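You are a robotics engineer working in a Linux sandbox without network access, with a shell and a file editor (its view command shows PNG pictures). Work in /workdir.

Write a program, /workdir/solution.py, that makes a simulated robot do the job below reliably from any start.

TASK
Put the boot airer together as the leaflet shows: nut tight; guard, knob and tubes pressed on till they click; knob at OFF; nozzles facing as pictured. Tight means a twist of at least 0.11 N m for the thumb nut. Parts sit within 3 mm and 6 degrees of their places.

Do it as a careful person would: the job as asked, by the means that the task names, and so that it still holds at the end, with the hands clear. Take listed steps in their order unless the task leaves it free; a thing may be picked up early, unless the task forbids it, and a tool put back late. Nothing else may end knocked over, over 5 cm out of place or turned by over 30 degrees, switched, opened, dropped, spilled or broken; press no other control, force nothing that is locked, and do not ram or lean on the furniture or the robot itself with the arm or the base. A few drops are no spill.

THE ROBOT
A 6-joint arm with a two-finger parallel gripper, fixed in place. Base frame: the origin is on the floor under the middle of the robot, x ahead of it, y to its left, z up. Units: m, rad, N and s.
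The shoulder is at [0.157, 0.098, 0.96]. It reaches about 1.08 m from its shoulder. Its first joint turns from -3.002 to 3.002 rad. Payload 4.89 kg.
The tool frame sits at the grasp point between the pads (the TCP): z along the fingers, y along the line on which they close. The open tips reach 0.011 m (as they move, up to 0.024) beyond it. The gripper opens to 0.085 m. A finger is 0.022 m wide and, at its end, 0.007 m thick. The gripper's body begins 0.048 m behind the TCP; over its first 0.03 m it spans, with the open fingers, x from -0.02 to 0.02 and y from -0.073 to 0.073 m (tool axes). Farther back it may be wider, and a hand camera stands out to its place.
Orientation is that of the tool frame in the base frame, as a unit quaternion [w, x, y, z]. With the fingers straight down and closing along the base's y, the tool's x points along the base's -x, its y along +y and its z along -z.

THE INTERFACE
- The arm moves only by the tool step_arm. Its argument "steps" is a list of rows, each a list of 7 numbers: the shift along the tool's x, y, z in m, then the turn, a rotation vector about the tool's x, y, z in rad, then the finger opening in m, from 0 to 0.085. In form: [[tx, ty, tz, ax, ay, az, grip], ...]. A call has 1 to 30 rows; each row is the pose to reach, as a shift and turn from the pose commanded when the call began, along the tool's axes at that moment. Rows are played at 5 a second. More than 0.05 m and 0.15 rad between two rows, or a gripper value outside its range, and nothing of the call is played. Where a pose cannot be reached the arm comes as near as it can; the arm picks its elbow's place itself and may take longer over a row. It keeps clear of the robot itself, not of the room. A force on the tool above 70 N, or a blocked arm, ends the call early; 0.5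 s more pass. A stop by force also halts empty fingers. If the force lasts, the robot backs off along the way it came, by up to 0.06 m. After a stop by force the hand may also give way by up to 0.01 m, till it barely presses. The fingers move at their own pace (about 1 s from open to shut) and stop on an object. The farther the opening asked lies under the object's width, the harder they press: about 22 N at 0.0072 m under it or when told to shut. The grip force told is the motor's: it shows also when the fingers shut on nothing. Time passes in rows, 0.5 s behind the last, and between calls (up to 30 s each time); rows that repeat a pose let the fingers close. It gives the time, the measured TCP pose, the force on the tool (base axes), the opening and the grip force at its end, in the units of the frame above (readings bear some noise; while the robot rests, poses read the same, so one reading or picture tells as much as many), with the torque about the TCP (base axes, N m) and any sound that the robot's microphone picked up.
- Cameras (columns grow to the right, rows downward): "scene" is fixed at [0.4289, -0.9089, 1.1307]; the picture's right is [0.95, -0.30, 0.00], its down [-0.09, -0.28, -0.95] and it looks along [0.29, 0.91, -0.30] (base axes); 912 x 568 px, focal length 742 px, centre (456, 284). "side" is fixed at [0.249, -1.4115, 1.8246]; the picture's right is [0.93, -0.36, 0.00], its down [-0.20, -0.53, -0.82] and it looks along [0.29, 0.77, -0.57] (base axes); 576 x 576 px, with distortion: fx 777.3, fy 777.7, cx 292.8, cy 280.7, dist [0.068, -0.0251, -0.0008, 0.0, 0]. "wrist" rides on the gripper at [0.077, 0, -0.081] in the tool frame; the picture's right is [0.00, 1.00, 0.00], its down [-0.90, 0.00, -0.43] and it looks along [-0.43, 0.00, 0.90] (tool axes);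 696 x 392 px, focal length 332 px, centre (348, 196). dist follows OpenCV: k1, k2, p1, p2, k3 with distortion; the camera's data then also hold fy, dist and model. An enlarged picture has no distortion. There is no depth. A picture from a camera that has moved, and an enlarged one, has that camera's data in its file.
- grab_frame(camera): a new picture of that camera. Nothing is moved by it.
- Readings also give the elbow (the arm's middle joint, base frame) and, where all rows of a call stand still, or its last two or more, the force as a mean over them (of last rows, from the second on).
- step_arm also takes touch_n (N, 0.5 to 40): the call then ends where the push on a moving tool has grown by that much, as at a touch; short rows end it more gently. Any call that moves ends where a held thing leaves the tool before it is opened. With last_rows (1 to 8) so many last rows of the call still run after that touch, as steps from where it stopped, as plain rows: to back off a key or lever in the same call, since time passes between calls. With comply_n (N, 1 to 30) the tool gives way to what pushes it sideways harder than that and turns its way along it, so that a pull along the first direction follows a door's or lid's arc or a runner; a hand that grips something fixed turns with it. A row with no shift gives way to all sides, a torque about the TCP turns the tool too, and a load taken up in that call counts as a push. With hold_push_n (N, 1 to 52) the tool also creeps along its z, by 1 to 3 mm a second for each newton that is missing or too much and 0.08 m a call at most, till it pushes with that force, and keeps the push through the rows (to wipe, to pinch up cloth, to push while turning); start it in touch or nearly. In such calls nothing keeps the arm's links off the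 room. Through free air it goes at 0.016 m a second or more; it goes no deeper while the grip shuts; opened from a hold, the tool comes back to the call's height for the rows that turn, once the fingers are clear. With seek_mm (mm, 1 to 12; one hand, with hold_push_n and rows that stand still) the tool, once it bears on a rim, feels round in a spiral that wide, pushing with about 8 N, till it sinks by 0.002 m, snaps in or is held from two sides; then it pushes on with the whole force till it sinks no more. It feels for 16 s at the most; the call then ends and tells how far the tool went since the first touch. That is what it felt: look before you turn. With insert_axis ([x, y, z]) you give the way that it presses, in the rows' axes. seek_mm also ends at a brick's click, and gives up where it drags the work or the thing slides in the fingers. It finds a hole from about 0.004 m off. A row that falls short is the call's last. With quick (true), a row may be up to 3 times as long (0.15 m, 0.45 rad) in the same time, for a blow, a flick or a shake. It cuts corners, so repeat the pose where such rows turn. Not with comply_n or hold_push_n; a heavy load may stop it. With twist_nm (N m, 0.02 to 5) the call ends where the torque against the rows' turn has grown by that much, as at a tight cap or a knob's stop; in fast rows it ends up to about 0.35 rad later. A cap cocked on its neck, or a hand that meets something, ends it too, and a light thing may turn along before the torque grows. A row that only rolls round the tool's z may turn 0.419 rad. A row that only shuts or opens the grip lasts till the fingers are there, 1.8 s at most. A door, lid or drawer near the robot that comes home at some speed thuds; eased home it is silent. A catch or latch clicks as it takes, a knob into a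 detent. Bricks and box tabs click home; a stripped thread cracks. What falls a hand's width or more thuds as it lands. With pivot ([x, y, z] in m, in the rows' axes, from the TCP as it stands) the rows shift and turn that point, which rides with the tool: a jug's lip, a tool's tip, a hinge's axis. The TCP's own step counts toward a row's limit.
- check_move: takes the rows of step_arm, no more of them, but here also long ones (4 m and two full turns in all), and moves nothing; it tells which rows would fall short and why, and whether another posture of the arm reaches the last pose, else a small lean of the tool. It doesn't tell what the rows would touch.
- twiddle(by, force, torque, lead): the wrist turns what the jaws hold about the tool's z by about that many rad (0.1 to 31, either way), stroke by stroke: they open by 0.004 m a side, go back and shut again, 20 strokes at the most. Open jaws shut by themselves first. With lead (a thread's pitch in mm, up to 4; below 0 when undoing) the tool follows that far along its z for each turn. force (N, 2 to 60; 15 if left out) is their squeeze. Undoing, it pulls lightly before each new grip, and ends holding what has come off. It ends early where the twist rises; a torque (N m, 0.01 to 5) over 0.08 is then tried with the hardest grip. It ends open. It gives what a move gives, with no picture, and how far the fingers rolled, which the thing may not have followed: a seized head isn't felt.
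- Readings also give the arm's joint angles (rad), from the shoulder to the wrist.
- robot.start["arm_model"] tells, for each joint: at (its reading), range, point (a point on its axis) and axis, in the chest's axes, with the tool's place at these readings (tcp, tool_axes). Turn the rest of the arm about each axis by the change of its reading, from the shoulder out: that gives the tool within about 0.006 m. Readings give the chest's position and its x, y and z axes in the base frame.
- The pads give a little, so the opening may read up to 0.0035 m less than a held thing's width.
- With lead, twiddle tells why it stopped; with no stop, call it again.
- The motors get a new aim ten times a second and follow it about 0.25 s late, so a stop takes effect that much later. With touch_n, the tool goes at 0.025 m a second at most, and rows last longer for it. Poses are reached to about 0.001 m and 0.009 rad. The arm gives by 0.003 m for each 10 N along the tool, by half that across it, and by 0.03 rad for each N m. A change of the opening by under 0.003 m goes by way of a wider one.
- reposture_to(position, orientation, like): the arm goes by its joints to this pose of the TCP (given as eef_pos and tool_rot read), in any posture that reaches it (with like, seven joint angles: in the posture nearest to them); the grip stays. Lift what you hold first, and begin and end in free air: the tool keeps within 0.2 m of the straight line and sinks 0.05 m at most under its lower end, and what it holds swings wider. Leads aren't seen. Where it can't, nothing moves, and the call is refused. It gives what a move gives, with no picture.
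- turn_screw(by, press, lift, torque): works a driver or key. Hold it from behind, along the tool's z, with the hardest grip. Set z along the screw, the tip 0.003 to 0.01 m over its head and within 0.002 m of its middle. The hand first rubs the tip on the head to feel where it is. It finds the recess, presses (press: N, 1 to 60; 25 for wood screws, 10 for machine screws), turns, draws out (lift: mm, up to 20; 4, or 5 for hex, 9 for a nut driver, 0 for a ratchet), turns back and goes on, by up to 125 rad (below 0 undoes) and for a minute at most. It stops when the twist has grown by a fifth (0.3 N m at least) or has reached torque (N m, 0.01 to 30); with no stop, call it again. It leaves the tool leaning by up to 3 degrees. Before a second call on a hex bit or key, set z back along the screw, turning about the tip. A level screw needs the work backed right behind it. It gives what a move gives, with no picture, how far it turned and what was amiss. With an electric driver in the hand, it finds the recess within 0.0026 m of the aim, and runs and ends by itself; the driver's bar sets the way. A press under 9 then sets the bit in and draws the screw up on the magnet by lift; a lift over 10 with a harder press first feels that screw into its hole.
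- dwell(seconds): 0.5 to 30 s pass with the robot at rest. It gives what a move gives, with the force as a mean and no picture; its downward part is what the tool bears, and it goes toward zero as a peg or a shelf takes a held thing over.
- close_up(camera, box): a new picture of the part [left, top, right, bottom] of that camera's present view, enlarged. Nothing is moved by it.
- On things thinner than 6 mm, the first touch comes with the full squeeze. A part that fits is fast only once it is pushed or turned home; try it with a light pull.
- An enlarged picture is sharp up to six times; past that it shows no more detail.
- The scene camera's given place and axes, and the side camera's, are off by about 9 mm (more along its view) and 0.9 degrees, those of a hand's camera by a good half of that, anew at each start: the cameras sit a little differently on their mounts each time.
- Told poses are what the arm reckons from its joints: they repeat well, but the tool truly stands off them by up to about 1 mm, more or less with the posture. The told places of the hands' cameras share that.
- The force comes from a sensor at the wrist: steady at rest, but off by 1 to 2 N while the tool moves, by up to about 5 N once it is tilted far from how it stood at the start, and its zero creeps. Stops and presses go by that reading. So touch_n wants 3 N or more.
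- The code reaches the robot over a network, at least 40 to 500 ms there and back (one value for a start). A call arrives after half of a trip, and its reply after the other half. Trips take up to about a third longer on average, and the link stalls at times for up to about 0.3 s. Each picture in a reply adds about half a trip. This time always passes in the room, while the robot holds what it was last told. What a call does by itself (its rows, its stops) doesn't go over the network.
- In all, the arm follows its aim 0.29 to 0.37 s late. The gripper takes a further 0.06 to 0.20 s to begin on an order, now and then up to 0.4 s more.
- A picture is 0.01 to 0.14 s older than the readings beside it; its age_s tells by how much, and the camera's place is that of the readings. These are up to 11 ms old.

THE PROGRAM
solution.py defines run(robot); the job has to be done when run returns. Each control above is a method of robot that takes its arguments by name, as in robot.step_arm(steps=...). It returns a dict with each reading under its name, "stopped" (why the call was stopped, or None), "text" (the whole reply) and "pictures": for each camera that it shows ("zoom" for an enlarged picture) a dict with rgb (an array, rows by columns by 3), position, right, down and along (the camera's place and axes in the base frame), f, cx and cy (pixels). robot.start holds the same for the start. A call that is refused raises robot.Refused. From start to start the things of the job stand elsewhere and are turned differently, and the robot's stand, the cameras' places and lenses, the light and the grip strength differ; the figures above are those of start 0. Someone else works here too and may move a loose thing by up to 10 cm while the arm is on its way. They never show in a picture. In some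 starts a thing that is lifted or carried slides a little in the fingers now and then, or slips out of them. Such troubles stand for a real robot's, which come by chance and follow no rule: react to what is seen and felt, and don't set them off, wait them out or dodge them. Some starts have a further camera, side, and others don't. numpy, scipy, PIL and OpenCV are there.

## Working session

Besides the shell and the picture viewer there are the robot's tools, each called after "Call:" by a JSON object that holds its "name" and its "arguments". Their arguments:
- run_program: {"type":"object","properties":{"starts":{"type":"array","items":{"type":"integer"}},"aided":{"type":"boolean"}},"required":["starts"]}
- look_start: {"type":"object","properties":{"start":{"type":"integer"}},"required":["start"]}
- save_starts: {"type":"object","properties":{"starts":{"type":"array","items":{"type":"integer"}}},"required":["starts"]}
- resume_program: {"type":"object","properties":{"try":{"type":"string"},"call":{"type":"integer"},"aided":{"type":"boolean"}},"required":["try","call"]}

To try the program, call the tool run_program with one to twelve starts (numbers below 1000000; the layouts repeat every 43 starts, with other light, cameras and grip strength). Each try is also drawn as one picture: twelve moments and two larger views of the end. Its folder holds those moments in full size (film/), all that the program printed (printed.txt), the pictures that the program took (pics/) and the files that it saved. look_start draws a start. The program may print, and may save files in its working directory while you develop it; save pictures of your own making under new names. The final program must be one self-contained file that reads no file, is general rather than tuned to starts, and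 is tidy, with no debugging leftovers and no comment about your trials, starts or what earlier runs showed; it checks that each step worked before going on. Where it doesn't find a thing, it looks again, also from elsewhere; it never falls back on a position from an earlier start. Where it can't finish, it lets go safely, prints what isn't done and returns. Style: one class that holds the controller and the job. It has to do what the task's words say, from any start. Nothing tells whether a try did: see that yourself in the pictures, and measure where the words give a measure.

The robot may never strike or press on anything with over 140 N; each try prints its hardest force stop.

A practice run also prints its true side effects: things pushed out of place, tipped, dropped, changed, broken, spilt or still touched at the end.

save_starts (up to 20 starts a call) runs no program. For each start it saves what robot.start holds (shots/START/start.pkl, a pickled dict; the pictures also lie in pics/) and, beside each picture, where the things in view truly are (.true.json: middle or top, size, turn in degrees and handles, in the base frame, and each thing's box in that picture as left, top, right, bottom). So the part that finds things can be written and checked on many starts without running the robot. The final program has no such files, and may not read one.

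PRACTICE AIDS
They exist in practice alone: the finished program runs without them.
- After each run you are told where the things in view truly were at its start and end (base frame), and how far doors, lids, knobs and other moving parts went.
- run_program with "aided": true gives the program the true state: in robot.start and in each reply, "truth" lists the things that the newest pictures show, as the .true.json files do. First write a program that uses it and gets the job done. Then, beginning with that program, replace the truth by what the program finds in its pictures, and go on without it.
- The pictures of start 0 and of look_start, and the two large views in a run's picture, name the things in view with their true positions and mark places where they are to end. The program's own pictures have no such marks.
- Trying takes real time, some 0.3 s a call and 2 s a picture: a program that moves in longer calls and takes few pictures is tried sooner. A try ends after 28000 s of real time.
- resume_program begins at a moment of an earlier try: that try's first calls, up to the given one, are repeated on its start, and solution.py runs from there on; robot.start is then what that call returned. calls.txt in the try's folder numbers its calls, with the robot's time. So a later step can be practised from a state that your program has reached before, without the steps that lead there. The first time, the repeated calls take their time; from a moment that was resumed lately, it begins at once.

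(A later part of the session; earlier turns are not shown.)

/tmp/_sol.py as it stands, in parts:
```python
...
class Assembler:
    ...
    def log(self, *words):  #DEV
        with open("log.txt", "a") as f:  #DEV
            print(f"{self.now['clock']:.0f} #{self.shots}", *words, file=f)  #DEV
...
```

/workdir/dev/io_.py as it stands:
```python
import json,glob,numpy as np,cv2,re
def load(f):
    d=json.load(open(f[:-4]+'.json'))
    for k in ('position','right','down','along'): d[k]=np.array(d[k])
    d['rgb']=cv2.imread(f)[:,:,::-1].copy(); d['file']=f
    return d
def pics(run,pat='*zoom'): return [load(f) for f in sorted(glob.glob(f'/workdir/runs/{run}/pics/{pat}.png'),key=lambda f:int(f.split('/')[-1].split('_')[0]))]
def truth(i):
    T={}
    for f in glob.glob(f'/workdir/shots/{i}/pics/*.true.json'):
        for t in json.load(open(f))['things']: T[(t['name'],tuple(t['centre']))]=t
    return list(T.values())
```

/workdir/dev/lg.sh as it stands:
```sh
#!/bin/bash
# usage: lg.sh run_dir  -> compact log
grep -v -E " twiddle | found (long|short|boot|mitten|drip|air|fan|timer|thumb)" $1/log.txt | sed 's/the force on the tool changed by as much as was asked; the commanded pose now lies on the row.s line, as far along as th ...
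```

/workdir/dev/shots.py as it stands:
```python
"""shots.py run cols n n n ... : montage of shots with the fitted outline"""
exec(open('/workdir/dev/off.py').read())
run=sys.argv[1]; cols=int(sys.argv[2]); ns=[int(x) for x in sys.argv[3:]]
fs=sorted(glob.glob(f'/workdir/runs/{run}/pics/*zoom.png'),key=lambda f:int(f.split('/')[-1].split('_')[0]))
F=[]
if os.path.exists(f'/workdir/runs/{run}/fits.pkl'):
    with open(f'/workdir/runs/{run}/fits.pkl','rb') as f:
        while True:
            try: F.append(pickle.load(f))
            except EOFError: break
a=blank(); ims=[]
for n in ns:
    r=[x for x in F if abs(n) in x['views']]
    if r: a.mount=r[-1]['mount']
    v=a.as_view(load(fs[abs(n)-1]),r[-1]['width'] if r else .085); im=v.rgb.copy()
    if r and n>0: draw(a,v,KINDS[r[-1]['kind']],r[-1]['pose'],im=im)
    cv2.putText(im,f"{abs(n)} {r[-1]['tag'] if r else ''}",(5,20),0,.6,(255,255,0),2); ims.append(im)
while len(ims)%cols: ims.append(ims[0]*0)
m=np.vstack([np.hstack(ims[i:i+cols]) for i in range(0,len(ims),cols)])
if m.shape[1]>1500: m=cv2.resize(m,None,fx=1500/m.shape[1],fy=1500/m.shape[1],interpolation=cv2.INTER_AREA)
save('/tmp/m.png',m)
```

View /tmp/m.png

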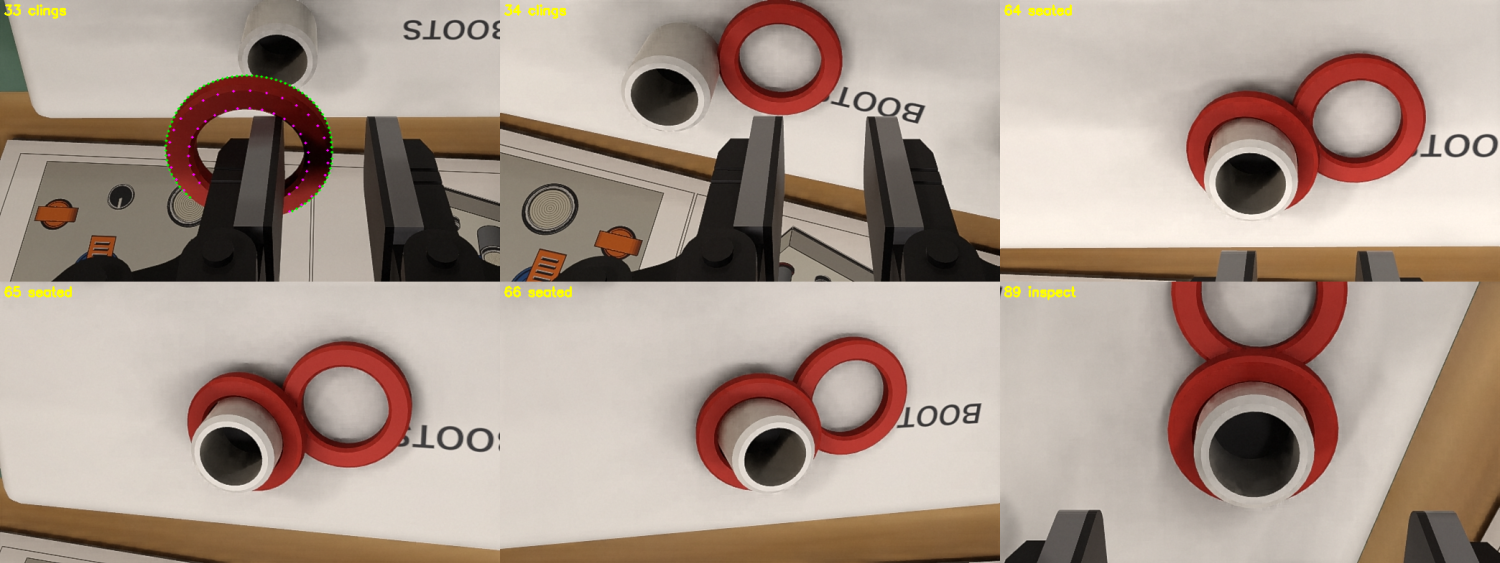

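```bash
cd /workdir; for s in 8 17; do echo == $s; bash dev/lg.sh runs/018_start$s | grep -v -E "plan|touch" | cut -c1-130 | tail -n +6; done
```

```text
== 8
70 #17   inspect 0.98 [-0.5 -0.0 0.5 | 0.1 0.1 0.0] [-212.5 -235.2 8.5 | 0.1 0.1 0.0]
72 #18   inspect 0.98 [-0.1 0.0 0.5 | 0.1 -0.1 0.0] [-212.5 -235.2 8.5 | 0.1 -0.1 0.0]
77 #18   grip [-0.9 0.0 -0.1 | -0.1 0.1 0.1] 0.0121 16.8 [0.1, 0.2, 0.0]
82 #19   hold 0.79 [0.1 0.3 0.5 | 1.1 0.2 -0.0] 0.0121
86 #19   lower 5 True [-19.7 -128.1 76.4 | 0.0 -0.1 -0.2] 0.0121
88 #20   clings 0.07 [-0.8 0.6 -0.8 | -34.8 4.0 -0.9]
88 #21   seated 0.87 [0.0 0.3 -1.4 | 0.1 -0.4 0.0]
93 #22   inspect 0.96 [-0.6 0.2 0.4 | -0.0 0.3 0.0] [-212.6 -310.0 8.4 | -0.0 0.3 0.0]
95 #23   inspect 0.97 [0.1 -0.1 0.1 | -0.1 0.0 0.0] [-212.5 -310.1 8.1 | -0.1 0.0 0.0]
100 #23   grip [-0.7 -0.0 0.4 | -0.3 -0.1 0.1] 0.0121 16.5 [0.1, 0.4, -0.1]
106 #24   hold 0.78 [-0.2 0.0 0.1 | 0.8 0.3 0.0] 0.0121
110 #24   lower 5 False [-19.2 127.2 76.4 | -0.3 0.1 -0.2] 0.0121
113 #25   clings 0.06 [-2.4 -2.9 -1.2 | -6.1 6.5 0.5]
113 #26   seated 0.87 [-0.1 -0.3 -1.4 | -0.2 -0.2 0.0]
117 #27   inspect 0.95 [-0.3 -0.2 -0.5 | -0.5 -0.0 -0.0] [-212.2 235.0 7.5 | -0.5 -0.0 -0.0]
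119 #28   inspect 0.93 [0.3 -0.2 -1.0 | -0.3 -0.8 -0.0] [-211.9 234.8 7.0 | -0.3 -0.8 -0.0]
124 #28   grip [0.2 -0.4 0.1 | 0.5 0.0 -0.3] 0.0117 15.9 [0.4, -0.6, 0.5]
129 #28     stopped in row 11: the held thing left the tool None [1.0, -2.0, 1.0]
129 #28 SETBACK a move ended early (stopped in row 11: the held thing left the tool)
157 #38 found seal ring 0.84 [-211.9 310.0 8.6 | -0.7 -0.4 -0.0]
157 #38 found seal ring 0.8 [-211.9 310.0 8.4 | -1.1 -0.3 49.4]
194 #39   inspect 0.93 [-0.2 0.0 -0.3 | -0.3 0.0 0.0] [-212.1 310.0 7.7 | -0.3 0.0 0.0]
196 #40   inspect 0.92 [0.1 -0.3 -0.8 | -0.6 -0.4 -0.0] [-212.0 309.7 7.2 | -0.6 -0.4 -0.0]
201 #40   grip [0.7 0.1 -1.3 | -0.0 -0.4 0.3] 0.0257 4.6 [-0.5, -1.0, 2.5]
217 #41   inspect 0.12 [2.6 3.7 -0.2 | 16.3 -3.1 1.1] [-209.3 313.8 7.8 | 16.3 -3.1 1.1]
217 #41 SETBACK the seal ring is not where it was
248 #51 found seal ring 0.91 [-168.9 60.0 1.1 | -2.5 2.2 0.0]
248 #51 found seal ring 0.89 [-168.9 60.0 1.0 | 1.7 4.3 156.1]
280 #52   inspect 0.98 [-0.4 0.1 -0.4 | -0.0 0.1 0.0] [-169.1 60.2 -0.4 | -0.0 0.1 0.0]
282 #53   inspect 0.97 [-0.0 -0.1 -0.7 | -0.4 -0.0 0.0] [-169.2 60.1 -0.7 | -0.4 -0.0 0.0]
288 #53   grip [-0.4 -0.2 -1.4 | 0.0 -0.0 0.3] 0.0269 4.0 [-1.0, 0.1, 2.6]
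307 #54   inspect 0.03 [-0.6 0.2 0.2 | 26.0 -3.2 -0.9] [-169.5 60.4 0.2 | 26.0 -3.2 -0.9]
307 #54 SETBACK the seal ring is not where it was
337 #64 found seal ring 0.85 [-170.2 -59.8 1.0 | -2.5 1.9 0.0]
337 #64 found seal ring 0.82 [-170.2 -59.9 1.1 | 0.6 4.9 156.7]
367 #65   inspect 0.97 [-0.3 -0.3 -0.4 | 0.1 0.1 -0.1] [-170.3 -60.0 -0.4 | 0.1 0.1 -0.1]
369 #66   inspect 0.96 [0.0 0.1 -0.2 | 0.1 0.2 0.0] [-170.3 -59.9 -0.2 | 0.1 0.2 -0.1]
374 #66   grip [-0.5 0.7 -1.5 | 0.0 -0.0 0.2] 0.0277 2.9 [-0.2, 0.4, 3.1]
388 #67   inspect 0.98 [0.0 0.4 -1.6 | -0.2 -0.1 -0.0] [-170.2 60.2 -0.5 | -0.2 -0.0 -0.0]
390 #68   inspect 0.98 [0.0 -0.1 -0.7 | -0.1 -0.6 -0.0] [-170.2 60.1 -0.7 | -0.1 -0.6 -0.0]
395 #68   grip [-0.0 -0.1 0.8 | 0.4 -0.0 -0.3] 0.0121 17.1 [0.5, 0.3, 0.4]
401 #69   hold 0.76 [0.6 0.2 0.1 | 0.9 -0.4 0.0] 0.0117
405 #69   lower 5 True [50.5 -62.0 76.5 | 0.2 0.2 -0.3] 0.0117
407 #70   clings 0.13 [1.1 -0.5 -1.0 | -5.8 5.5 -0.1]
407 #71   seated 0.84 [-0.1 -0.8 17.0 | 27.2 1.4 1.7]
410 #72   seated 0.84 [-0.3 -0.8 17.7 | 27.6 1.5 1.8]
413 #73   seated 0.87 [-0.5 -0.6 18.2 | 27.7 2.3 0.8]
418 #73   unhook [-1.0 -0.3 -0.6 | 0.2 -0.0 -0.1]
419 #74   unhook [-0.6 -3.7 -1.3 | -0.1 -0.0 -0.2]
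421 #75   unhook [0.4 -1.2 1.4 | -0.0 -0.2 0.5]
427 #76   pushed [0.1 0.2 -78.0 | 0.7 -0.1 0.3]
432 #76   pushed [-0.4 -0.1 -61.0 | -0.3 0.2 0.2]
435 #77   seated 0.85 [-0.3 0.5 -1.5 | -0.0 -0.3 -0.0]
438 #78   inspect 0.0 [0.0 -0.0 -0.0 | 0.0 -0.0 -0.0] [-170.1 -59.7 0.0 | -0.0 0.0 -0.0]
438 #78 SETBACK the seal ring is not where it was
465 #88 found seal ring 0.63 [-10.5 106.0 66.8 | 40.5 21.1 38.3]
493 #89   inspect 0.8 [-0.5 -0.2 -0.6 | -2.7 0.8 0.0] [-10.4 106.2 66.0 | 50.8 -23.1 128.2]
495 #90   inspect 0.77 [0.0 0.1 0.2 | -0.1 -0.0 0.0] [-10.4 106.0 66.1 | 50.8 -23.1 128.1]
500 #90   grip [-0.9 0.8 -1.1 | -0.2 -0.7 0.2] 0.0265 3.7 [2.6, -0.8, -0.3]
514 #91   inspect 0.98 [-0.9 -0.1 -2.7 | -0.3 -0.4 -0.0] [-170.8 60.3 -0.6 | -0.2 -0.1 -0.0]
516 #92   inspect 0.97 [-0.0 0.0 -0.6 | -0.2 -0.0 0.0] [-170.8 60.4 -0.6 | -0.2 -0.0 -0.0]
521 #92   grip [-0.1 0.4 -0.5 | -0.0 0.3 0.1] 0.0117 16.8 [-0.1, 0.1, 0.2]
526 #93   hold 0.78 [0.7 0.1 1.0 | 0.4 -0.2 0.0] 0.0117
530 #93   lower 5 False [50.8 61.9 75.6 | -0.2 0.3 30.0] 0.0117
533 #94   clings 0.13 [0.1 -0.4 -0.1 | 5.1 7.4 -0.1]
533 #95   seated 0.81 [-0.3 -0.2 16.7 | 19.7 6.1 1.3]
535 #96   seated 0.79 [-0.6 -0.1 17.3 | 20.0 6.0 1.2]
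538 #97   seated 0.83 [-0.7 0.1 17.7 | 20.2 6.6 0.7]
544 #97   unhook [-0.3 0.2 -0.8 | 0.2 -0.1 0.0]
546 #98   unhook [-0.0 -0.5 0.5 | -0.2 0.4 0.2]
547 #99   unhook [-0.0 0.3 -0.1 | 0.2 0.0 -0.6]
554 #100   pushed [0.1 0.3 -77.9 | 0.2 0.1 -0.2]
559 #100   pushed [0.3 0.1 -61.2 | 0.0 0.1 -0.2]
561 #101   seated 0.85 [0.3 0.1 -1.6 | 0.1 -0.4 0.0]
== 17
77 #17   inspect 0.91 [-0.2 -0.2 -0.1 | -0.3 0.1 0.0] [-212.2 234.7 7.9 | -0.3 0.1 0.0]
79 #18   inspect 0.9 [-0.4 -0.1 0.5 | -0.6 0.4 -0.0] [-212.6 234.6 8.5 | -0.6 0.4 0.0]
86 #18   grip [0.2 0.1 0.3 | 0.4 0.1 -0.1] 0.0115 45.1 [-0.4, -0.3, 0.2]
92 #19   hold 0.8 [0.3 -0.0 -0.1 | 0.9 -0.2 -0.0] 0.0115
96 #19   lower 5 True [-20.0 -127.4 76.5 | 0.1 0.3 -59.8] 0.0115
99 #20   clings 0.13 [-4.2 -1.3 -1.9 | 25.1 38.5 2.6]
99 #21   seated 0.9 [-0.4 0.4 -0.6 | 0.0 -0.1 -0.0]
104 #22   inspect 1.0 [0.0 0.0 0.0 | -0.0 0.2 -0.0] [-212.1 -235.3 8.0 | -0.0 0.2 -0.0]
106 #23   inspect 1.0 [-0.0 -0.0 -0.2 | -0.1 -0.2 -0.0] [-212.1 -235.3 7.8 | -0.1 -0.2 -0.0]
112 #23   grip [0.2 -0.3 0.6 | -0.1 -0.1 -0.2] 0.0115 34.3 [0.2, -0.2, 0.2]
119 #24   hold 0.79 [0.2 0.9 -0.3 | 2.9 0.2 0.0] 0.0115
123 #24   lower 5 True [-20.3 127.5 77.1 | -0.2 -0.3 0.2] 0.0115
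126 #25   clings 0.05 [0.4 6.1 1.7 | -2.7 -1.2 -0.3]
126 #26   seated 0.94 [-0.5 -0.9 -0.7 | -0.1 0.0 0.0]
132 #27   inspect 1.0 [-0.1 0.0 0.0 | -0.0 0.1 0.0] [-212.3 -310.1 8.0 | -0.0 0.1 0.0]
134 #28   inspect 1.0 [0.1 -0.1 -0.2 | -0.0 -0.2 0.0] [-212.2 -310.2 7.8 | -0.0 -0.2 0.0]
140 #28   grip [-0.2 -0.1 -0.4 | -0.3 -0.0 -0.0] 0.0112 30.7 [-0.2, 0.0, -0.1]
146 #29   hold 0.8 [0.1 0.4 0.1 | 0.8 0.1 0.0] 0.0108
151 #29   lower 5 True [50.5 -62.0 76.5 | -0.1 0.4 -15.0] 0.0108
154 #30   clings 0.82 [0.2 -1.0 -0.1 | 0.6 -0.2 -0.0]
162 #31   clings 0.14 [3.9 0.3 1.9 | 40.2 -12.9 -4.5]
162 #31 SETBACK the seal ring clung to a finger
194 #41 found seal ring 0.9 [-211.9 309.9 7.7 | 0.8 -0.0 -0.0]
194 #41 found seal ring 0.89 [-211.9 309.9 7.7 | 1.3 -0.1 35.4]
231 #42   inspect 0.93 [-0.5 0.3 -0.2 | -0.0 0.2 -0.0] [-212.4 310.2 7.8 | -0.0 0.2 -0.0]
233 #43   inspect 0.91 [0.4 -0.3 -0.9 | -0.2 -0.7 -0.0] [-212.0 309.9 7.1 | -0.2 -0.7 -0.0]
239 #43   grip [-0.2 0.3 -1.0 | -0.0 0.0 -0.0] 0.0271 3.5 [-0.8, -1.3, 3.3]
242 #43     stopped in row 8: the held thing left the tool None [-0.4, 0.4, -0.6]
255 #44   inspect 0.0 [0.0 -0.0 0.0 | 0.0 0.0 0.0] [-160.0 390.6 1.4 | -0.1 0.2 -0.0]
255 #44 SETBACK the seal ring is not where it was
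293 #54 found seal ring 0.89 [-212.1 308.8 7.8 | -1.0 -1.0 -0.0]
293 #54 found seal ring 0.87 [-212.1 308.7 7.7 | -1.0 -0.6 60.2]
331 #55   inspect 0.93 [-0.5 0.2 0.2 | -0.1 0.3 0.2] [-212.6 309.1 8.2 | -0.1 0.3 0.2]
333 #56   inspect 0.89 [0.3 -0.2 -0.4 | -0.4 -0.1 -0.0] [-212.3 308.9 7.6 | -0.4 -0.1 0.2]
340 #56   grip [-0.4 0.6 -1.3 | -0.1 0.0 -0.2] 0.0268 2.9 [-0.8, -0.3, 3.0]
355 #57   inspect 0.09 [-2.1 4.5 -0.1 | 16.4 12.4 0.4] [-214.3 313.3 7.9 | 16.4 12.4 0.4]
355 #57 SETBACK the seal ring is not where it was
392 #67 found seal ring 0.93 [-159.9 389.4 0.8 | 1.1 3.7 0.0]
392 #67 found seal ring 0.88 [-159.8 389.5 0.1 | 6.0 4.2 0.4]
425 #68   inspect 0.94 [-0.3 0.4 -0.3 | -0.1 0.2 0.0] [-159.9 389.7 -0.3 | -0.1 0.2 0.0]
427 #69   inspect 0.9 [0.1 -0.1 -0.6 | -0.3 0.0 -0.0] [-159.9 389.6 -0.6 | -0.3 0.0 -0.0]
433 #69     stopped in row 2: the held thing left the tool None [-0.2, -0.1, 0.1]
433 #69   grip [-0.2 0.5 -1.0 | -0.1 -0.2 -0.0] 0.0268 2.8 [-0.2, -0.1, 0.1]
452 #70   inspect 0.98 [-0.4 -0.1 -1.4 | 0.2 0.1 0.0] [-19.8 -390.2 -0.3 | 0.1 0.3 0.0]
454 #71   inspect 0.95 [-0.0 0.0 -0.1 | 0.1 0.4 0.0] [-19.9 -390.2 -0.1 | 0.1 0.4 0.0]
460 #71   grip [0.0 -0.1 0.1 | 0.2 -0.1 0.0] 0.0115 32.2 [-0.4, 0.2, -0.2]
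466 #72   hold 0.78 [-0.1 -0.0 0.3 | 0.8 0.2 0.0] 0.0115
470 #72   lower 5 True [50.9 -61.6 76.1 | -0.2 -0.1 -0.1] 0.0115
474 #73   clings 0.16 [-0.9 -3.6 0.1 | -2.5 12.8 0.7]
474 #74   seated 0.8 [-0.6 -0.3 15.3 | -9.7 12.4 -1.5]
476 #75   seated 0.83 [-0.2 -0.4 15.2 | -9.2 11.7 0.0]
479 #76   seated 0.83 [-0.7 -0.1 16.1 | -9.1 12.3 -0.1]
488 #76   pushed [-0.3 0.3 -77.8 | 0.0 0.1 0.1]
494 #76   pushed [-0.3 0.4 -64.5 | -0.1 0.1 0.1]
496 #77   seated 0.7 [-0.0 -0.1 1.5 | 4.4 0.4 -0.1]
501 #78   inspect 0.0 [-0.0 0.0 0.0 | 0.0 -0.0 0.0] [-159.5 389.2 0.0 | 0.0 0.0 0.0]
501 #78 SETBACK the seal ring is not where it was
539 #88 found seal ring 0.61 [41.6 -32.3 54.0 | -0.7 2.9 -0.0]
570 #89   inspect 0.84 [-0.2 0.2 -0.9 | -0.0 0.1 0.1] [41.6 -32.1 53.1 | -0.0 0.1 0.1]
572 #90   inspect 0.8 [-0.1 0.1 -0.5 | 0.0 0.2 0.0] [41.5 -31.9 53.5 | 0.0 0.2 0.1]
578 #90   grip [0.0 0.1 0.3 | -0.3 0.3 -0.5] 0.0115 33.3 [-0.7, 0.5, 0.6]
582 #90     stopped in row 6: the held thing left the tool None [-0.1, -0.5, -0.5]
582 #90 SETBACK the seal ring slipped from the fingers
613 #100 found seal ring 0.69 [20.3 -30.2 54.0 | -1.0 3.0 0.0]
643 #101   inspect 1.0 [-0.1 -0.1 -0.8 | 0.1 0.0 0.0] [20.3 -30.3 53.2 | 0.1 0.0 0.0]
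645 #102   inspect 0.98 [-0.0 0.0 -0.7 | 0.1 0.0 0.0] [20.3 -30.2 53.3 | 0.1 0.0 0.0]
650 #102   grip [-0.5 -0.0 -0.1 | 0.1 0.1 0.3] 0.0115 39.3 [-0.6, -0.5, -0.5]
654 #103   hold 0.78 [-0.0 0.2 0.3 | 0.6 -0.0 0.0] 0.0115
659 #103   lower 5 True [50.5 62.0 76.4 | -0.2 -0.3 0.1] 0.0115
662 #104   clings 0.1 [0.2 -0.4 0.4 | -0.2 3.6 0.0]
662 #105   seated 0.95 [-0.2 0.6 14.0 | 12.3 4.0 2.0]
664 #106   seated 0.95 [0.1 0.5 13.8 | 12.2 3.9 0.7]
667 #107   seated 0.96 [-0.3 0.7 14.4 | 12.3 4.4 0.9]
673 #107   pushed [-0.2 0.1 -77.9 | 0.1 0.2 -0.3]
679 #107   pushed [0.0 -0.1 -60.8 | -0.1 -0.1 -0.2]
681 #108   seated 0.89 [-0.3 0.5 -1.0 | -0.1 -0.1 -0.0]
```

```bash
cd /workdir; for s in 1; do echo == $s; bash dev/lg.sh runs/018_start$s | grep -v -E "plan|touch|inspect|seated" | cut -c1-150 | grep -n -B12 -A12 -E "70 N|above" | head -70; done; echo; bash dev/lg.sh runs/018_start14 | grep -v -E "touch|inspect" | cut -c1-130 | tail -n +18 | head -50
```

```text
== 1
57-443 #75   lower 5 True [-21.4 -130.3 85.2 | 0.2 -0.0 59.9] 0.0119
58-444 #76   hold 0.72 [-0.2 0.3 0.2 | -0.1 -0.0 0.0] 0.0119
59-448 #76   lower 5 True [-18.6 -126.4 84.6 | 0.2 0.2 60.0] 0.0119
60-449 #77   hold 0.71 [0.2 0.2 0.1 | 0.2 0.2 0.0] 0.0119
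61-453 #77   lower 5 True [-22.0 -127.2 84.6 | -0.3 -0.5 60.4] 0.0119
62-454 #78   hold 0.72 [-0.1 -1.6 0.3 | -3.2 -0.6 0.2] 0.0115
63-458 #78   lower 5 True [-18.1 -129.7 85.0 | -0.3 -0.1 60.2] 0.0115
64-459 #79   hold 0.73 [0.1 0.2 -0.4 | -0.1 -0.1 -0.0] 0.0115
65-463 #79   lower 5 True [-20.1 -125.5 83.5 | -0.4 0.5 60.0] 0.0119
66-464 #80   hold 0.74 [0.1 0.2 0.1 | 0.3 0.4 0.0] 0.0119
67-468 #80   lower 5 True [-22.2 -130.0 85.0 | -0.2 0.2 59.8] 0.0119
68-469 #81   hold 0.73 [-0.1 0.4 0.1 | 0.2 -0.1 -0.0] 0.0119
69:472 #81     stopped in row 2: the force on the tool passed its limit at 70 N (the readings are from after the stop) None [0.1, 0.5, -0.1]
70-474 #81   lower 5 True [-16.2 -129.9 83.5 | 0.1 0.4 60.0] 0.0119
71-475 #81 SETBACK the seal ring would not go on
72-480 #82   hold 0.83 [0.1 -0.5 0.1 | -0.1 -0.1 -0.0] 0.0119
73-516 #92 found seal ring 0.86 [-211.8 -310.4 8.3 | 1.5 -0.6 -0.0]
74-516 #92 found seal ring 0.87 [-211.0 -235.1 7.9 | -1.0 -1.1 -0.0]
75-516 #92 found seal ring 0.86 [-210.9 -235.2 7.8 | -0.4 -0.7 59.4]
76-516 #92 found seal ring 0.84 [-211.8 -310.4 8.2 | 0.2 -1.2 144.2]
77-557 #94   grip [0.5 -0.2 -0.6 | -0.3 -0.1 -0.1] 0.0292 9.4 [-0.9, 1.4, 4.4]
78-593 #96   grip [-0.1 1.0 -0.0 | -0.4 0.3 0.5] 0.0115 22.3 [-0.1, 0.7, -0.3]
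79-599 #97   hold 0.74 [0.5 0.4 0.2 | 1.5 -0.0 0.0] 0.0115
80-603 #97   lower 5 True [-19.9 -128.4 84.0 | -0.2 0.2 59.9] 0.0115
81-604 #98   hold 0.73 [0.0 0.1 0.3 | -0.1 0.1 0.0] 0.0115

138 #25   clings 0.05 [-3.5 -5.7 -0.9 | -7.1 16.1 -0.9]
138 #26   seated 0.94 [0.6 -0.0 -0.7 | -0.2 0.1 0.0]
138 #26 plan seal ring 0.1 (0, 345.0, 0, 20) ((50, -62), 15)
143 #27 plan seal ring 0.1 (0, 345.0, 0, 20) ((50, -62), 15)
152 #28   grip [-0.3 -0.4 0.5 | 0.3 -0.0 -0.0] 0.0116 15.9 [0.0, 0.2, 0.2]
159 #29   hold 0.82 [0.5 0.2 -0.4 | 1.0 0.1 -0.0] 0.0112
164 #29   lower 5 True [49.9 -62.1 76.9 | 0.2 0.1 15.1] 0.0112
167 #30   clings 0.84 [0.4 -1.1 -0.1 | -0.1 -0.4 -0.0]
177 #31   clings 0.11 [-0.2 -1.8 -0.3 | 3.0 -1.2 -0.1]
177 #31 SETBACK the seal ring clung to a finger
212 #41 found seal ring 0.88 [-211.8 -235.0 7.6 | -0.5 -1.0 -0.0]
212 #41 found seal ring 0.87 [-211.9 -235.0 7.7 | 2.3 0.4 72.0]
212 #41 plan seal ring 0.3 (1, 0.0, 0, 53) aside
246 #42 plan seal ring 0.3 (1, 0.0, 0, 53) aside
254 #43   grip [0.2 -0.2 -0.8 | -0.3 0.4 -0.0] 0.028 3.6 [-0.7, 0.9, 2.8]
272 #43 plan seal ring 0.5 (0, 0.0, 0, 20) ((50, -62), 0)
274 #44 plan seal ring 0.5 (0, 0.0, 0, 20) ((50, -62), 0)
283 #45   grip [0.1 0.5 -0.2 | -0.1 -0.1 0.3] 0.0116 20.2 [-0.2, 0.0, 0.6]
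290 #46   hold 0.81 [-0.2 -0.3 0.1 | 0.1 0.1 0.0] 0.0116
296 #46   lower 5 True [50.7 -62.0 76.3 | 0.0 0.1 -0.3] 0.0116
299 #47   clings 0.1 [1.4 1.9 -0.6 | -0.3 -0.3 -0.1]
299 #48   seated 0.75 [-0.5 0.5 2.7 | 10.6 2.8 0.2]
302 #49   seated 0.72 [-0.3 0.5 2.8 | 10.5 2.2 0.0]
307 #50   seated 0.77 [-0.6 0.6 3.0 | 11.0 3.1 0.1]
314 #50   pushed [-0.1 0.2 -77.8 | -0.2 0.1 0.0]
320 #50   pushed [0.9 0.6 -65.6 | -0.3 0.1 0.0]
322 #51   seated 0.77 [-0.4 0.5 2.7 | 10.5 2.9 0.3]
325 #52   seated 0.74 [-0.4 0.5 2.7 | 10.6 2.8 0.0]
330 #53   seated 0.77 [-0.4 0.5 2.8 | 10.6 2.9 0.1]
337 #53   pushed [-0.1 0.2 -77.8 | 0.1 0.3 -0.1]
343 #53   pushed [0.6 0.5 -65.5 | -0.4 -0.2 -0.1]
346 #54   seated 0.77 [-0.2 0.8 2.7 | 10.6 2.8 0.4]
348 #55   seated 0.73 [-0.4 0.8 3.2 | 10.8 3.3 0.0]
353 #56   seated 0.77 [-0.3 0.7 2.9 | 11.3 2.8 0.1]
360 #56   pushed [0.2 -0.1 -78.0 | 0.3 0.0 -0.2]
366 #56   pushed [0.1 1.2 -65.6 | 0.2 -0.1 0.3]
368 #57   seated 0.76 [-0.2 0.5 2.6 | 10.5 2.9 0.4]
371 #58   seated 0.74 [-0.3 0.5 2.8 | 10.7 2.9 0.0]
376 #59   seated 0.78 [-0.5 0.6 3.2 | 10.9 3.1 0.1]
376 #60   seated 0.85 [-0.4 0.7 2.7 | 10.7 2.7 0.4]
380 #61   seated 0.79 [-0.4 0.6 2.7 | 8.9 2.9 0.1]
383 #62   seated 0.81 [-0.3 0.6 3.3 | 11.2 2.9 0.1]
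390 #62   pushed [-0.6 -0.1 -77.7 | -0.2 -0.2 -0.0]
396 #62   pushed [0.3 0.7 -65.9 | 0.0 0.2 -0.0]
399 #63   seated 0.76 [0.0 0.2 2.7 | 10.4 2.8 0.3]
402 #64   seated 0.73 [0.0 0.2 2.8 | 10.4 2.9 0.0]
406 #65   seated 0.79 [-0.4 0.4 3.5 | 10.8 2.8 0.1]
412 #65   pushed [0.0 0.1 -78.0 | -0.1 0.1 -0.1]
419 #65   pushed [-0.2 0.6 -65.7 | -0.2 0.1 -0.1]
421 #66   seated 0.77 [-0.2 0.5 2.6 | 10.5 2.8 0.3]
```

```bash
cd /workdir; export OMP_NUM_THREADS=1; bash dev/lg.sh runs/018_start1 | grep -v -E "touch|inspect" | cut -c1-130 | head -48; python3 dev/shots.py 018_start1 3 -20 -21 -22 -70 -75 -81;  bash dev/lg.sh runs/018_start14 | grep -E "found|SETB" | tail -12
```

```text
48 #16 found seal ring 0.87 [-212.1 -310.5 8.3 | 1.7 0.2 -0.0]
48 #16 found seal ring 0.89 [-211.9 310.0 8.2 | -0.5 -2.3 -0.0]
48 #16 found seal ring 0.86 [-212.0 235.0 8.2 | 0.3 0.3 -0.0]
48 #16 found seal ring 0.86 [-212.0 -235.4 8.0 | -0.4 -1.1 0.0]
48 #16 base [623.5 45.1 749.7 | 0.0 -0.1 1.0] mount [2.1 3.8 -4.4 | -0.3 -0.3 0.1] True
48 #16 plan seal ring 0.5 (0, 270.0, 0, 20) ((-20, -128), 90)
74 #17 plan seal ring 0.5 (0, 270.0, 0, 20) ((-20, -128), 90)
82 #18   grip [-0.3 -0.0 -0.4 | -0.1 -0.3 0.4] 0.0115 26.5 [-0.4, 0.1, 1.2]
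88 #19   hold 0.81 [0.1 0.4 0.8 | 1.5 0.9 0.0] 0.0112
92 #19   lower 5 True [-19.8 -128.5 76.8 | 0.1 -0.0 89.9] 0.0112
95 #20   clings 0.85 [-0.9 -0.2 0.1 | -0.3 -0.2 -0.0]
103 #21   clings 0.14 [-1.3 -2.6 1.4 | -13.7 -17.0 -0.2]
103 #21 SETBACK the seal ring clung to a finger
132 #31 found seal ring 0.9 [-212.0 310.3 7.7 | 0.1 -2.0 -0.0]
132 #31 found seal ring 0.86 [-211.8 -310.5 7.8 | 0.2 -0.6 -0.0]
132 #31 found seal ring 0.85 [-211.8 -235.4 7.5 | -0.9 -1.4 0.0]
132 #31 found seal ring 0.83 [-211.8 -310.5 7.7 | -0.1 0.2 144.0]
132 #31 plan seal ring 1.4 (0, 30.0, 0, 20) ((-20, -128), 330)
171 #32 plan seal ring 1.4 (0, 30.0, 0, 20) ((-20, -128), 330)
178 #33   grip [-0.2 0.1 0.3 | 0.1 -0.1 0.0] 0.0115 22.6 [-1.2, -0.1, -0.4]
184 #34   hold 0.82 [0.5 0.4 -0.1 | 1.0 0.1 0.0] 0.0115
188 #34   lower 5 True [-19.7 -128.0 77.1 | -0.1 0.2 -30.2] 0.0115
191 #35   clings 0.1 [3.4 -1.1 1.4 | -35.0 -18.7 -3.1]
191 #36   seated 0.81 [-0.7 -0.6 12.7 | -7.0 12.1 1.1]
194 #37   seated 0.86 [-1.0 -0.8 13.5 | -7.3 12.6 -0.0]
196 #38   seated 0.84 [-0.8 -0.7 13.3 | -7.5 12.3 -0.2]
206 #38   pushed [-0.4 0.1 -78.6 | 0.1 0.1 -0.1]
212 #38   pushed [-0.1 0.1 -64.7 | -0.2 -0.1 -0.1]
214 #39   seated 0.79 [-0.6 -0.0 2.2 | 6.1 6.8 -0.2]
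218 #40   seated 0.76 [-0.4 -0.4 1.7 | 5.2 6.8 -0.1]
220 #41   seated 0.78 [-0.6 -0.2 2.1 | 5.4 6.9 -0.1]
226 #41   pushed [0.5 -0.3 -78.3 | 0.0 0.3 0.1]
231 #41   pushed [0.2 -0.5 -65.9 | 0.3 0.0 -0.3]
234 #42   seated 0.81 [-0.5 -0.6 2.4 | 6.4 6.9 0.3]
236 #43   seated 0.77 [-0.4 -0.5 2.2 | 6.6 6.8 0.1]
239 #44   seated 0.78 [-0.6 -0.5 2.6 | 6.2 7.1 0.1]
244 #44   pushed [-0.0 0.2 -78.6 | 0.2 0.3 -0.2]
250 #44   pushed [-0.3 -0.6 -65.7 | -0.1 0.2 -0.2]
252 #45   seated 0.78 [-0.6 -0.4 2.4 | 6.5 7.0 0.4]
254 #46   seated 0.75 [-0.7 -0.5 2.6 | 6.2 7.1 0.0]
257 #47   seated 0.77 [-0.7 -0.5 2.8 | 5.9 6.8 0.0]
257 #48   seated 0.81 [-0.3 0.2 2.0 | 6.4 6.6 0.3]
260 #49   seated 0.76 [-0.7 -0.4 3.1 | 5.2 6.5 -0.0]
263 #50   seated 0.78 [-0.7 -0.4 3.1 | 5.6 6.9 0.0]
268 #50   pushed [0.0 -0.3 -78.0 | 0.1 0.0 -0.2]
274 #50   pushed [0.0 0.1 -66.0 | 0.1 0.0 0.3]
276 #51   seated 0.77 [-0.5 -0.2 2.2 | 6.5 6.8 0.4]
278 #52   seated 0.76 [-0.7 -0.4 2.6 | 6.1 7.1 0.0]
1032 #154 found seal ring 0.91 [-19.5 390.8 0.8 | -1.1 1.5 0.0]
1032 #154 found seal ring 0.89 [-19.6 390.8 0.7 | 1.6 2.1 155.8]
1032 #154 SETBACK the seal ring cannot be taken
1093 #164 found seal ring 0.9 [-19.4 390.5 1.1 | -1.5 2.1 0.0]
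1093 #164 found seal ring 0.89 [-19.5 390.5 1.0 | 2.3 2.7 156.6]
1093 #164 SETBACK the seal ring cannot be taken
1155 #174 found seal ring 0.89 [-19.5 390.8 1.1 | -1.2 2.7 0.0]
1155 #174 found seal ring 0.88 [-19.5 390.8 1.0 | 3.3 2.4 156.1]
1155 #174 SETBACK the seal ring cannot be taken
1216 #184 found seal ring 0.9 [-19.5 390.6 0.6 | -1.5 1.1 0.0]
1216 #184 found seal ring 0.89 [-19.5 390.6 0.6 | 1.0 2.4 157.2]
1216 #184 SETBACK the seal ring cannot be taken
```

View /tmp/m.png

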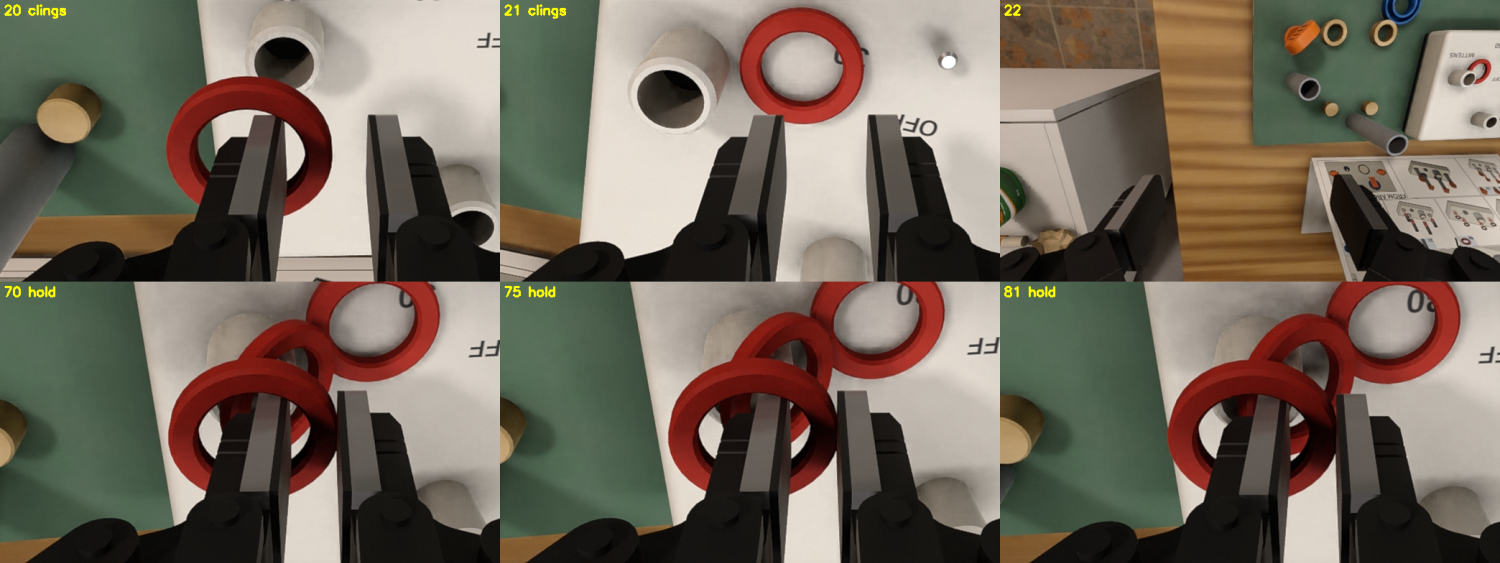

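```bash
cd /workdir; cat > dev/phase2.py <<'EOF'
import sys,re,glob
for f in sorted(sum((glob.glob(f'/workdir/runs/{r}_start*/log.txt') for r in sys.argv[1:]),[])):
    L=open(f).read().split('\n'); cur=None; pos=None
    for l in L:
        m=re.search(r'plan seal ring \S+ \((\d), (\S+), (\S+), (\d+)\) (.*)',l)
        if m: plan=m.groups()
        elif ' plan ' in l: plan=None
        if 'inspect' in l: pos=re.findall(r'\[(.*?)\|',l)[-1].split()
        if '  grip ' in l and plan and plan[0]=='0':
            cur=dict(spin=plan[1],stand=abs(float(pos[0])+212)<1.5,grip=re.search(r'\[.*?\]',l).group(0).split('|')[0],F=l.split(']')[1].split()[:2],z=pos[2])
        if cur:
            if '  hold ' in l: cur['hold']=re.search(r'\[(.*?)\|',l).group(1)+l.split()[-1]
            if '  lower ' in l: cur['low']=re.search(r'\[(.*?)\|',l).group(1)
            out=None
            if 'clings' in l and float(l.split()[3])>.45: out='CLING'
            if 'seated' in l: out='z'+l.split()[6]
            if 'SETBACK' in l: out=l[l.index('SETBACK'):][:40]
            if out: print(f.split('/')[-2][4:],*cur.values(),out); cur=None
EOF
python3 dev/phase2.py 018 | grep True | sort -k2 -n
```

```text
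start11 0.0 True [-0.1 -0.3 -0.1  ['0.0115', '22.7'] 7.7 0.6 0.9 0.6 0.0115 -19.5 -128.2 76.5  z15.7
start11 0.0 True [-0.3 -0.1 -0.1  ['0.0115', '24.8'] 8.0 0.0 0.3 0.5 0.0115 -19.6 127.7 76.2  z-1.3
start12 0.0 True [-0.1 -0.4 0.4  ['0.0121', '16.8'] 7.8 -0.0 -0.4 -0.4 0.0121 -20.1 128.4 76.9  z14.4
start14 0.0 True [0.3 0.2 0.2  ['0.012', '16.9'] 7.6 -0.3 -0.2 0.3 0.012 -20.4 127.5 76.5  z-0.7
start15 0.0 True [-0.5 0.1 0.6  ['0.0117', '26.7'] 7.1 0.6 0.1 -0.4 0.0117 -19.9 -128.1 76.8  z-1.2
start15 0.0 True [0.3 -0.0 -0.1  ['0.0117', '28.2'] 7.9 0.3 0.1 0.0 0.0117 -19.3 128.2 76.3  z-0.8
start15 0.0 True [0.7 -0.3 0.1  ['0.0117', '28.9'] 8.2 0.4 0.5 0.4 0.0117 49.8 61.7 76.3  z-1.0
start16 0.0 True [-0.3 -0.1 0.1  ['0.0116', '27.3'] 8.5 0.1 0.4 -0.1 0.0116 -20.2 128.0 76.8  z-0.2
start17 0.0 True [0.2 -0.3 0.6  ['0.0115', '34.3'] 7.8 0.2 0.9 -0.3 0.0115 -20.3 127.5 77.1  z-0.7
start2 0.0 True [-0.1 -0.3 0.6  ['0.0116', '25.8'] 7.6 -0.1 0.3 -0.4 0.0116 -19.4 127.7 77.4  z-0.5
start3 0.0 True [-0.2 0.4 -0.3  ['0.0119', '15.9'] 7.4 0.2 0.3 1.0 0.0116 50.6 61.9 75.9  z14.9
start3 0.0 True [0.1 -0.2 0.1  ['0.0119', '14.5'] 7.0 0.1 0.4 0.4 0.0119 -19.0 128.4 76.7  z15.9
start4 0.0 True [-0.2 0.1 -0.6  ['0.0115', '25.2'] 7.6 -0.3 0.2 0.8 0.0115 -19.9 128.4 76.0  z-0.6
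start5 0.0 True [-0.1 0.1 0.4  ['0.0115', '28.6'] 7.9 0.3 0.3 -0.1 0.0115 -19.7 128.8 77.0  z-0.7
start5 0.0 True [-0.4 0.2 -0.2  ['0.0115', '29.8'] 8.5 0.0 0.5 0.8 0.0115 49.7 62.2 76.4  z-0.9
start8 0.0 True [-0.7 -0.0 0.4  ['0.0121', '16.5'] 8.1 -0.2 0.0 0.1 0.0121 -19.2 127.2 76.4  z-1.4
start8 0.0 True [-0.9 0.0 -0.1  ['0.0121', '16.8'] 8.5 0.1 0.3 0.5 0.0121 -19.7 -128.1 76.4  z-1.4
start11 15.0 True [0.1 0.4 -0.1  ['0.0113', '24.8'] 7.8 0.3 0.5 0.4 0.0113 50.1 -61.4 76.2  CLING
start16 15.0 True [0.2 -0.1 0.3  ['0.0112', '32.6'] 8.0 0.3 0.5 -0.3 0.0112 49.8 -61.7 77.3  CLING
start17 15.0 True [-0.2 -0.1 -0.4  ['0.0112', '30.7'] 7.8 0.1 0.4 0.1 0.0108 50.5 -62.0 76.5  CLING
start2 15.0 True [0.4 0.0 -0.1  ['0.0112', '34.4'] 8.0 0.2 -0.0 0.2 0.0109 49.4 -61.5 76.4  CLING
start5 15.0 True [-0.0 -0.1 -0.0  ['0.0111', '24.0'] 7.5 -0.2 0.1 0.8 0.0111 49.9 -62.0 76.0  z17.6
start8 15.0 True [0.2 -0.4 0.1  ['0.0117', '15.9'] 7.0 SETBACK a move ended early (stopped in r
start1 30.0 True [-0.2 0.1 0.3  ['0.0115', '22.6'] 6.9 0.5 0.4 -0.1 0.0115 -19.7 -128.0 77.1  z12.7
start12 30.0 True [0.2 0.0 0.6  ['0.0121', '18.4'] 7.5 0.1 0.6 0.2 0.0121 -20.6 -127.9 76.3  z-1.3
start14 30.0 True [0.1 0.3 0.0  ['0.012', '16.0'] 8.6 -0.1 -0.5 -0.2 0.012 -19.2 -127.5 77.0  z-0.8
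start17 60.0 True [0.2 0.1 0.3  ['0.0115', '45.1'] 8.5 0.3 -0.0 -0.1 0.0115 -20.0 -127.4 76.5  z-0.6
start2 60.0 True [-0.1 -0.1 0.4  ['0.0116', '29.5'] 6.9 0.2 0.4 -0.2 0.0116 -20.1 -128.2 76.9  z14.2
start3 60.0 True [0.2 0.1 -0.1  ['0.0119', '15.0'] 7.9 0.6 0.4 0.6 0.0119 -20.4 -128.0 76.3  z-0.9
start5 60.0 True [-0.4 0.0 -0.0  ['0.0115', '26.8'] 7.3 -0.1 0.1 0.4 0.0115 -20.3 -128.0 76.2  z-0.7
start1 270.0 True [-0.3 -0.0 -0.4  ['0.0115', '26.5'] 8.4 0.1 0.4 0.8 0.0112 -19.8 -128.5 76.8  CLING
start1 300.0 True [-0.3 -0.2 -0.2  ['0.0119', '22.4'] 7.7 -0.1 0.4 0.1 0.0119 -16.2 -129.9 83.5  SETBACK the seal ring would not go on
start1 300.0 True [-0.3 0.4 -0.0  ['0.0115', '23.1'] 8.1 0.1 -0.1 -0.1 0.0115 -22.0 -127.6 77.4  z21.2
start16 330.0 True [0.0 -0.2 0.3  ['0.0116', '28.6'] 8.0 0.1 0.7 -0.3 0.0116 -20.6 -127.4 77.4  z-0.4
start4 330.0 True [0.1 0.7 0.3  ['0.0115', '23.0'] 7.1 0.5 0.5 0.3 0.0115 -19.9 -128.5 76.5  z-0.4
start12 345.0 True [0.6 -0.0 -0.6  ['0.0115', '16.9'] 8.3 0.9 1.0 0.9 0.0112 49.9 -61.6 76.2  CLING
start14 345.0 True [-0.3 -0.4 0.5  ['0.0116', '15.9'] 7.9 0.5 0.2 -0.4 0.0112 49.9 -62.1 76.9  CLING
start15 345.0 True [-0.1 0.1 0.4  ['0.0111', '22.6'] 7.5 0.2 0.2 -0.0 0.0111 50.3 -61.6 76.1  z17.4
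start3 345.0 True [0.1 -0.3 -0.0  ['0.0116', '14.7'] 7.5 0.2 1.0 0.4 0.0116 49.8 -61.9 76.5  z17.8
start4 345.0 True [0.1 0.3 0.2  ['0.0112', '24.3'] 8.1 -0.2 0.7 -0.1 0.0112 50.2 -62.2 77.2  CLING
```

```bash
cd /workdir; ls runs | cut -d_ -f1 | uniq | tr '\n' ' '; python3 dev/phase2.py 009 010 011 012 013 014 015 016 2>&1| grep True | sort -k2 -n | awk '{print $2,$7,$(NF-4),$NF}' | grep -v -E "^(0.0|15.0|345.0) " | tr '\n' ';'
```

```text
001 003 004 005 006 007 008 009 010 011 012 013 014 015 016 017 018 30.0 ['0.0115', 0.0115 z-0.9;30.0 ['0.0119', ring on;45.0 ['0.0116', 0.0116 z17.6;45.0 ['0.0323', 0.0317 z-2.7;45.0 ['0.0112', 0.0109 z-3.8;45.0 ['0.0115', 0.0115 z17.4;60.0 ['0.0119', 0.0115 z17.5;60.0 ['0.0115', 0.0115 z-0.5;60.0 ['0.0315', 0.0315 z14.7;60.0 ['0.0115', ring on;60.0 ['0.0115', 0.0115 z15.3;75.0 ['0.0112', 0.0112 z-5.7;75.0 ['0.0104', 0.0101 z-0.8;75.0 ['0.0112', 0.0112 z-5.9;75.0 ['0.0324', 0.031 z-6.7;75.0 ['0.0112', 0.0112 z23.2;75.0 ['0.0111', 0.0111 z17.9;105.0 ['0.0317', 0.0313 z15.9;105.0 ['0.0323', 0.0315 z18.1;150.0 ['0.0115', 0.0115 z-0.6;165.0 ['0.0115', ring on;300.0 ['0.0119', 0.0119 z-0.9;315.0 ['0.0112', ended r;330.0 ['0.0115', 0.0115 z16.0;330.0 ['0.012', 0.012 z27.5;330.0 ['0.0319', 0.0319 z-0.9;
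```

```bash
cd /workdir; sed -n 20,32p runs/018_start1/log.txt | cut -c1-150; cat dev/ed.py; cat dev/off.py
```

```text
48 #16 base [623.5 45.1 749.7 | 0.0 -0.1 1.0] mount [2.1 3.8 -4.4 | -0.3 -0.3 0.1] True
48 #16 plan seal ring 0.5 (0, 270.0, 0, 20) ((-20, -128), 90)
74 #17   inspect 0.92 [-0.4 0.2 0.0 | -0.2 0.1 0.0] [-212.4 235.3 8.0 | -0.2 0.1 0.0]
74 #17 plan seal ring 0.5 (0, 270.0, 0, 20) ((-20, -128), 90)
76 #18   inspect 0.94 [0.2 0.2 0.4 | -0.2 0.1 0.0] [-212.2 235.5 8.4 | -0.2 0.1 0.0]
82 #18   grip [-0.3 -0.0 -0.4 | -0.1 -0.3 0.4] 0.0115 26.5 [-0.4, 0.1, 1.2]
88 #19   hold 0.81 [0.1 0.4 0.8 | 1.5 0.9 0.0] 0.0112
92 #19     stopped in row 4: the force on the tool changed by as much as was asked; the commanded pose now lies on the row's line, as far along as the
92 #19   lower 5 True [-19.8 -128.5 76.8 | 0.1 -0.0 89.9] 0.0112
95 #20   clings 0.85 [-0.9 -0.2 0.1 | -0.3 -0.2 -0.0]
103 #21   clings 0.14 [-1.3 -2.6 1.4 | -13.7 -17.0 -0.2]
103 #21 SETBACK the seal ring clung to a finger
132 #31 found fan guard 0.96 [-245.9 -13.0 -1.1 | 0.2 -0.0 0.0]
F={'g':'p1_geo','v':'p2_see','m':'p3_move','j':'p4_job'}
def sub(f,a,b):
    f=f'/workdir/dev/{F[f]}.py'; s=open(f).read(); assert s.count(a)==1,(f,s.count(a),a); open(f,'w').write(s.replace(a,b))
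import sys,os,pickle; sys.path.insert(0,'/workdir/dev')
from io_ import *
_src=''.join(open(f).read() for f in sorted(glob.glob('/workdir/dev/p[0-9]_*.py')))
open('/tmp/_sol.py','w').write(_src); exec(compile(_src,'/tmp/_sol.py','exec'))
np.set_printoptions(precision=4, suppress=True, linewidth=170)
KINDS={k.name:k for k in (FAN,NUT,GUARD,FILTER,KNOB,SEAL,SHORT,LONG,COLLAR,BOOT,MITTEN)}
def blank():
    a=Assembler.__new__(Assembler); a.mount=np.eye(4); a.cast=np.ones(3,np.float32); a.parts=[]; a.log=lambda *x:None; a.load=None; return a
def setup(runs):
    a=blank(); V=[a.as_view(p,0.085) for r in runs for p in pics(r)]
    bs=[a.spot_base(v) for v in V]; print('spot',''.join('x' if b is not None else '.' for b in bs))
    a.base=[b for b in bs if b is not None][0]; ok=a.solve_mount(V); a.learn_cast(V); a.board=a.base.copy()
    print(ok,a.base[:3,3],rotvec(a.base),a.mount[:3,3],rotvec(a.mount),a.cast)
    return a,V
def ortho(a,V,z,res=0.001,xr=(-0.32,0.5),yr=(-0.65,0.65)):
    x=np.arange(*xr,res);y=np.arange(*yr,res); P=apply(a.base,np.stack([*np.meshgrid(x,y,indexing='ij'),np.full((len(x),len(y)),z)],-1))
    out=[]
    for v in V:
        q=a.project(v,P); m=1-cv2.dilate(a.outline_mask(v,v.fingers,v.tool),np.ones((5,5),np.uint8))
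        ok=a.framed(v,q)&(a.sample(m,q)>0); im=a.sample(v.rgb,q).astype(np.float32); im[~ok]=np.nan; out.append(im)
    return np.nan_to_num(np.nanmean(out,0)).astype(np.uint8)
def save(f,im): cv2.imwrite(f,np.ascontiguousarray(im[:,:,::-1]))
import io,contextlib,time
STARTS=[0,1,2,3,4,6,7,12,13,17,18,19]
def quiet(s,run='011'):
    with contextlib.redirect_stdout(io.StringIO()): return setup([f'{run}_start{s}'])
def draw(a,v,k,P,hiders=[],im=None,sc=1,col=(0,255,0)):
    if im is None: im=cv2.resize(v.rgb,None,fx=sc,fy=sc,interpolation=cv2.INTER_CUBIC)
    p,n,m,_=a.contour(v,k,P,hiders)
    for q,mm in zip((a.project(v,p)+.5)*sc-.5,m): cv2.circle(im,tuple((q*16).round().astype(int)),20,(255,0,255) if mm else col,-1,cv2.LINE_AA,4)
    return im
def desc(a,k,P):
    L=inv(a.base)@P; return f"{(apply(L,k.middle)*1000).round(1)} tilt {angle(L[:3,2],Z)/DEG:.1f} yaw {np.arctan2(L[1,0],L[0,0])/DEG:.1f}"
def world(s,run='011'):
    a,V=quiet(s,run); a.load=None; L=a.find_leaflet(V[6:11]); a.L=L
    a.leaflet=moved(L,LEAFLET_STAND) if L is not None else moved(a.board,LEAFLET_ZONE)
    a.find_parts(V[:16]); return a,V
def compare(a,T):
    off=a.base[:3,3]-[t for t in T if t['name']=='heater base'][0]['centre']+[0,0,.043]; out=[]
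    for p in a.parts:
        c=apply(p.pose,(p.kind.points.min(0)+p.kind.points.max(0))/2); tt=[t for t in T if t['name']==p.kind.name]; tilt=angle(p.pose[:3,2],Z)/DEG
        t=min(tt,key=lambda t:norm(c-off-t['centre'])) if tt else None
        if t and 'tube' not in p.kind.name:
            e=norm(c-off-t['centre'])*1000; de=tilt-t.get('tilt',tilt)
            if e>2 or abs(de)>5 or p.quality<.7: out.append(f'{p.kind.name} q{p.quality:.2f} e{e:.1f} dt{de:.0f}')
        elif tilt>5 or p.quality<.75: out.append(f'{p.kind.name} q{p.quality:.2f} t{tilt:.0f}')
    return out
```

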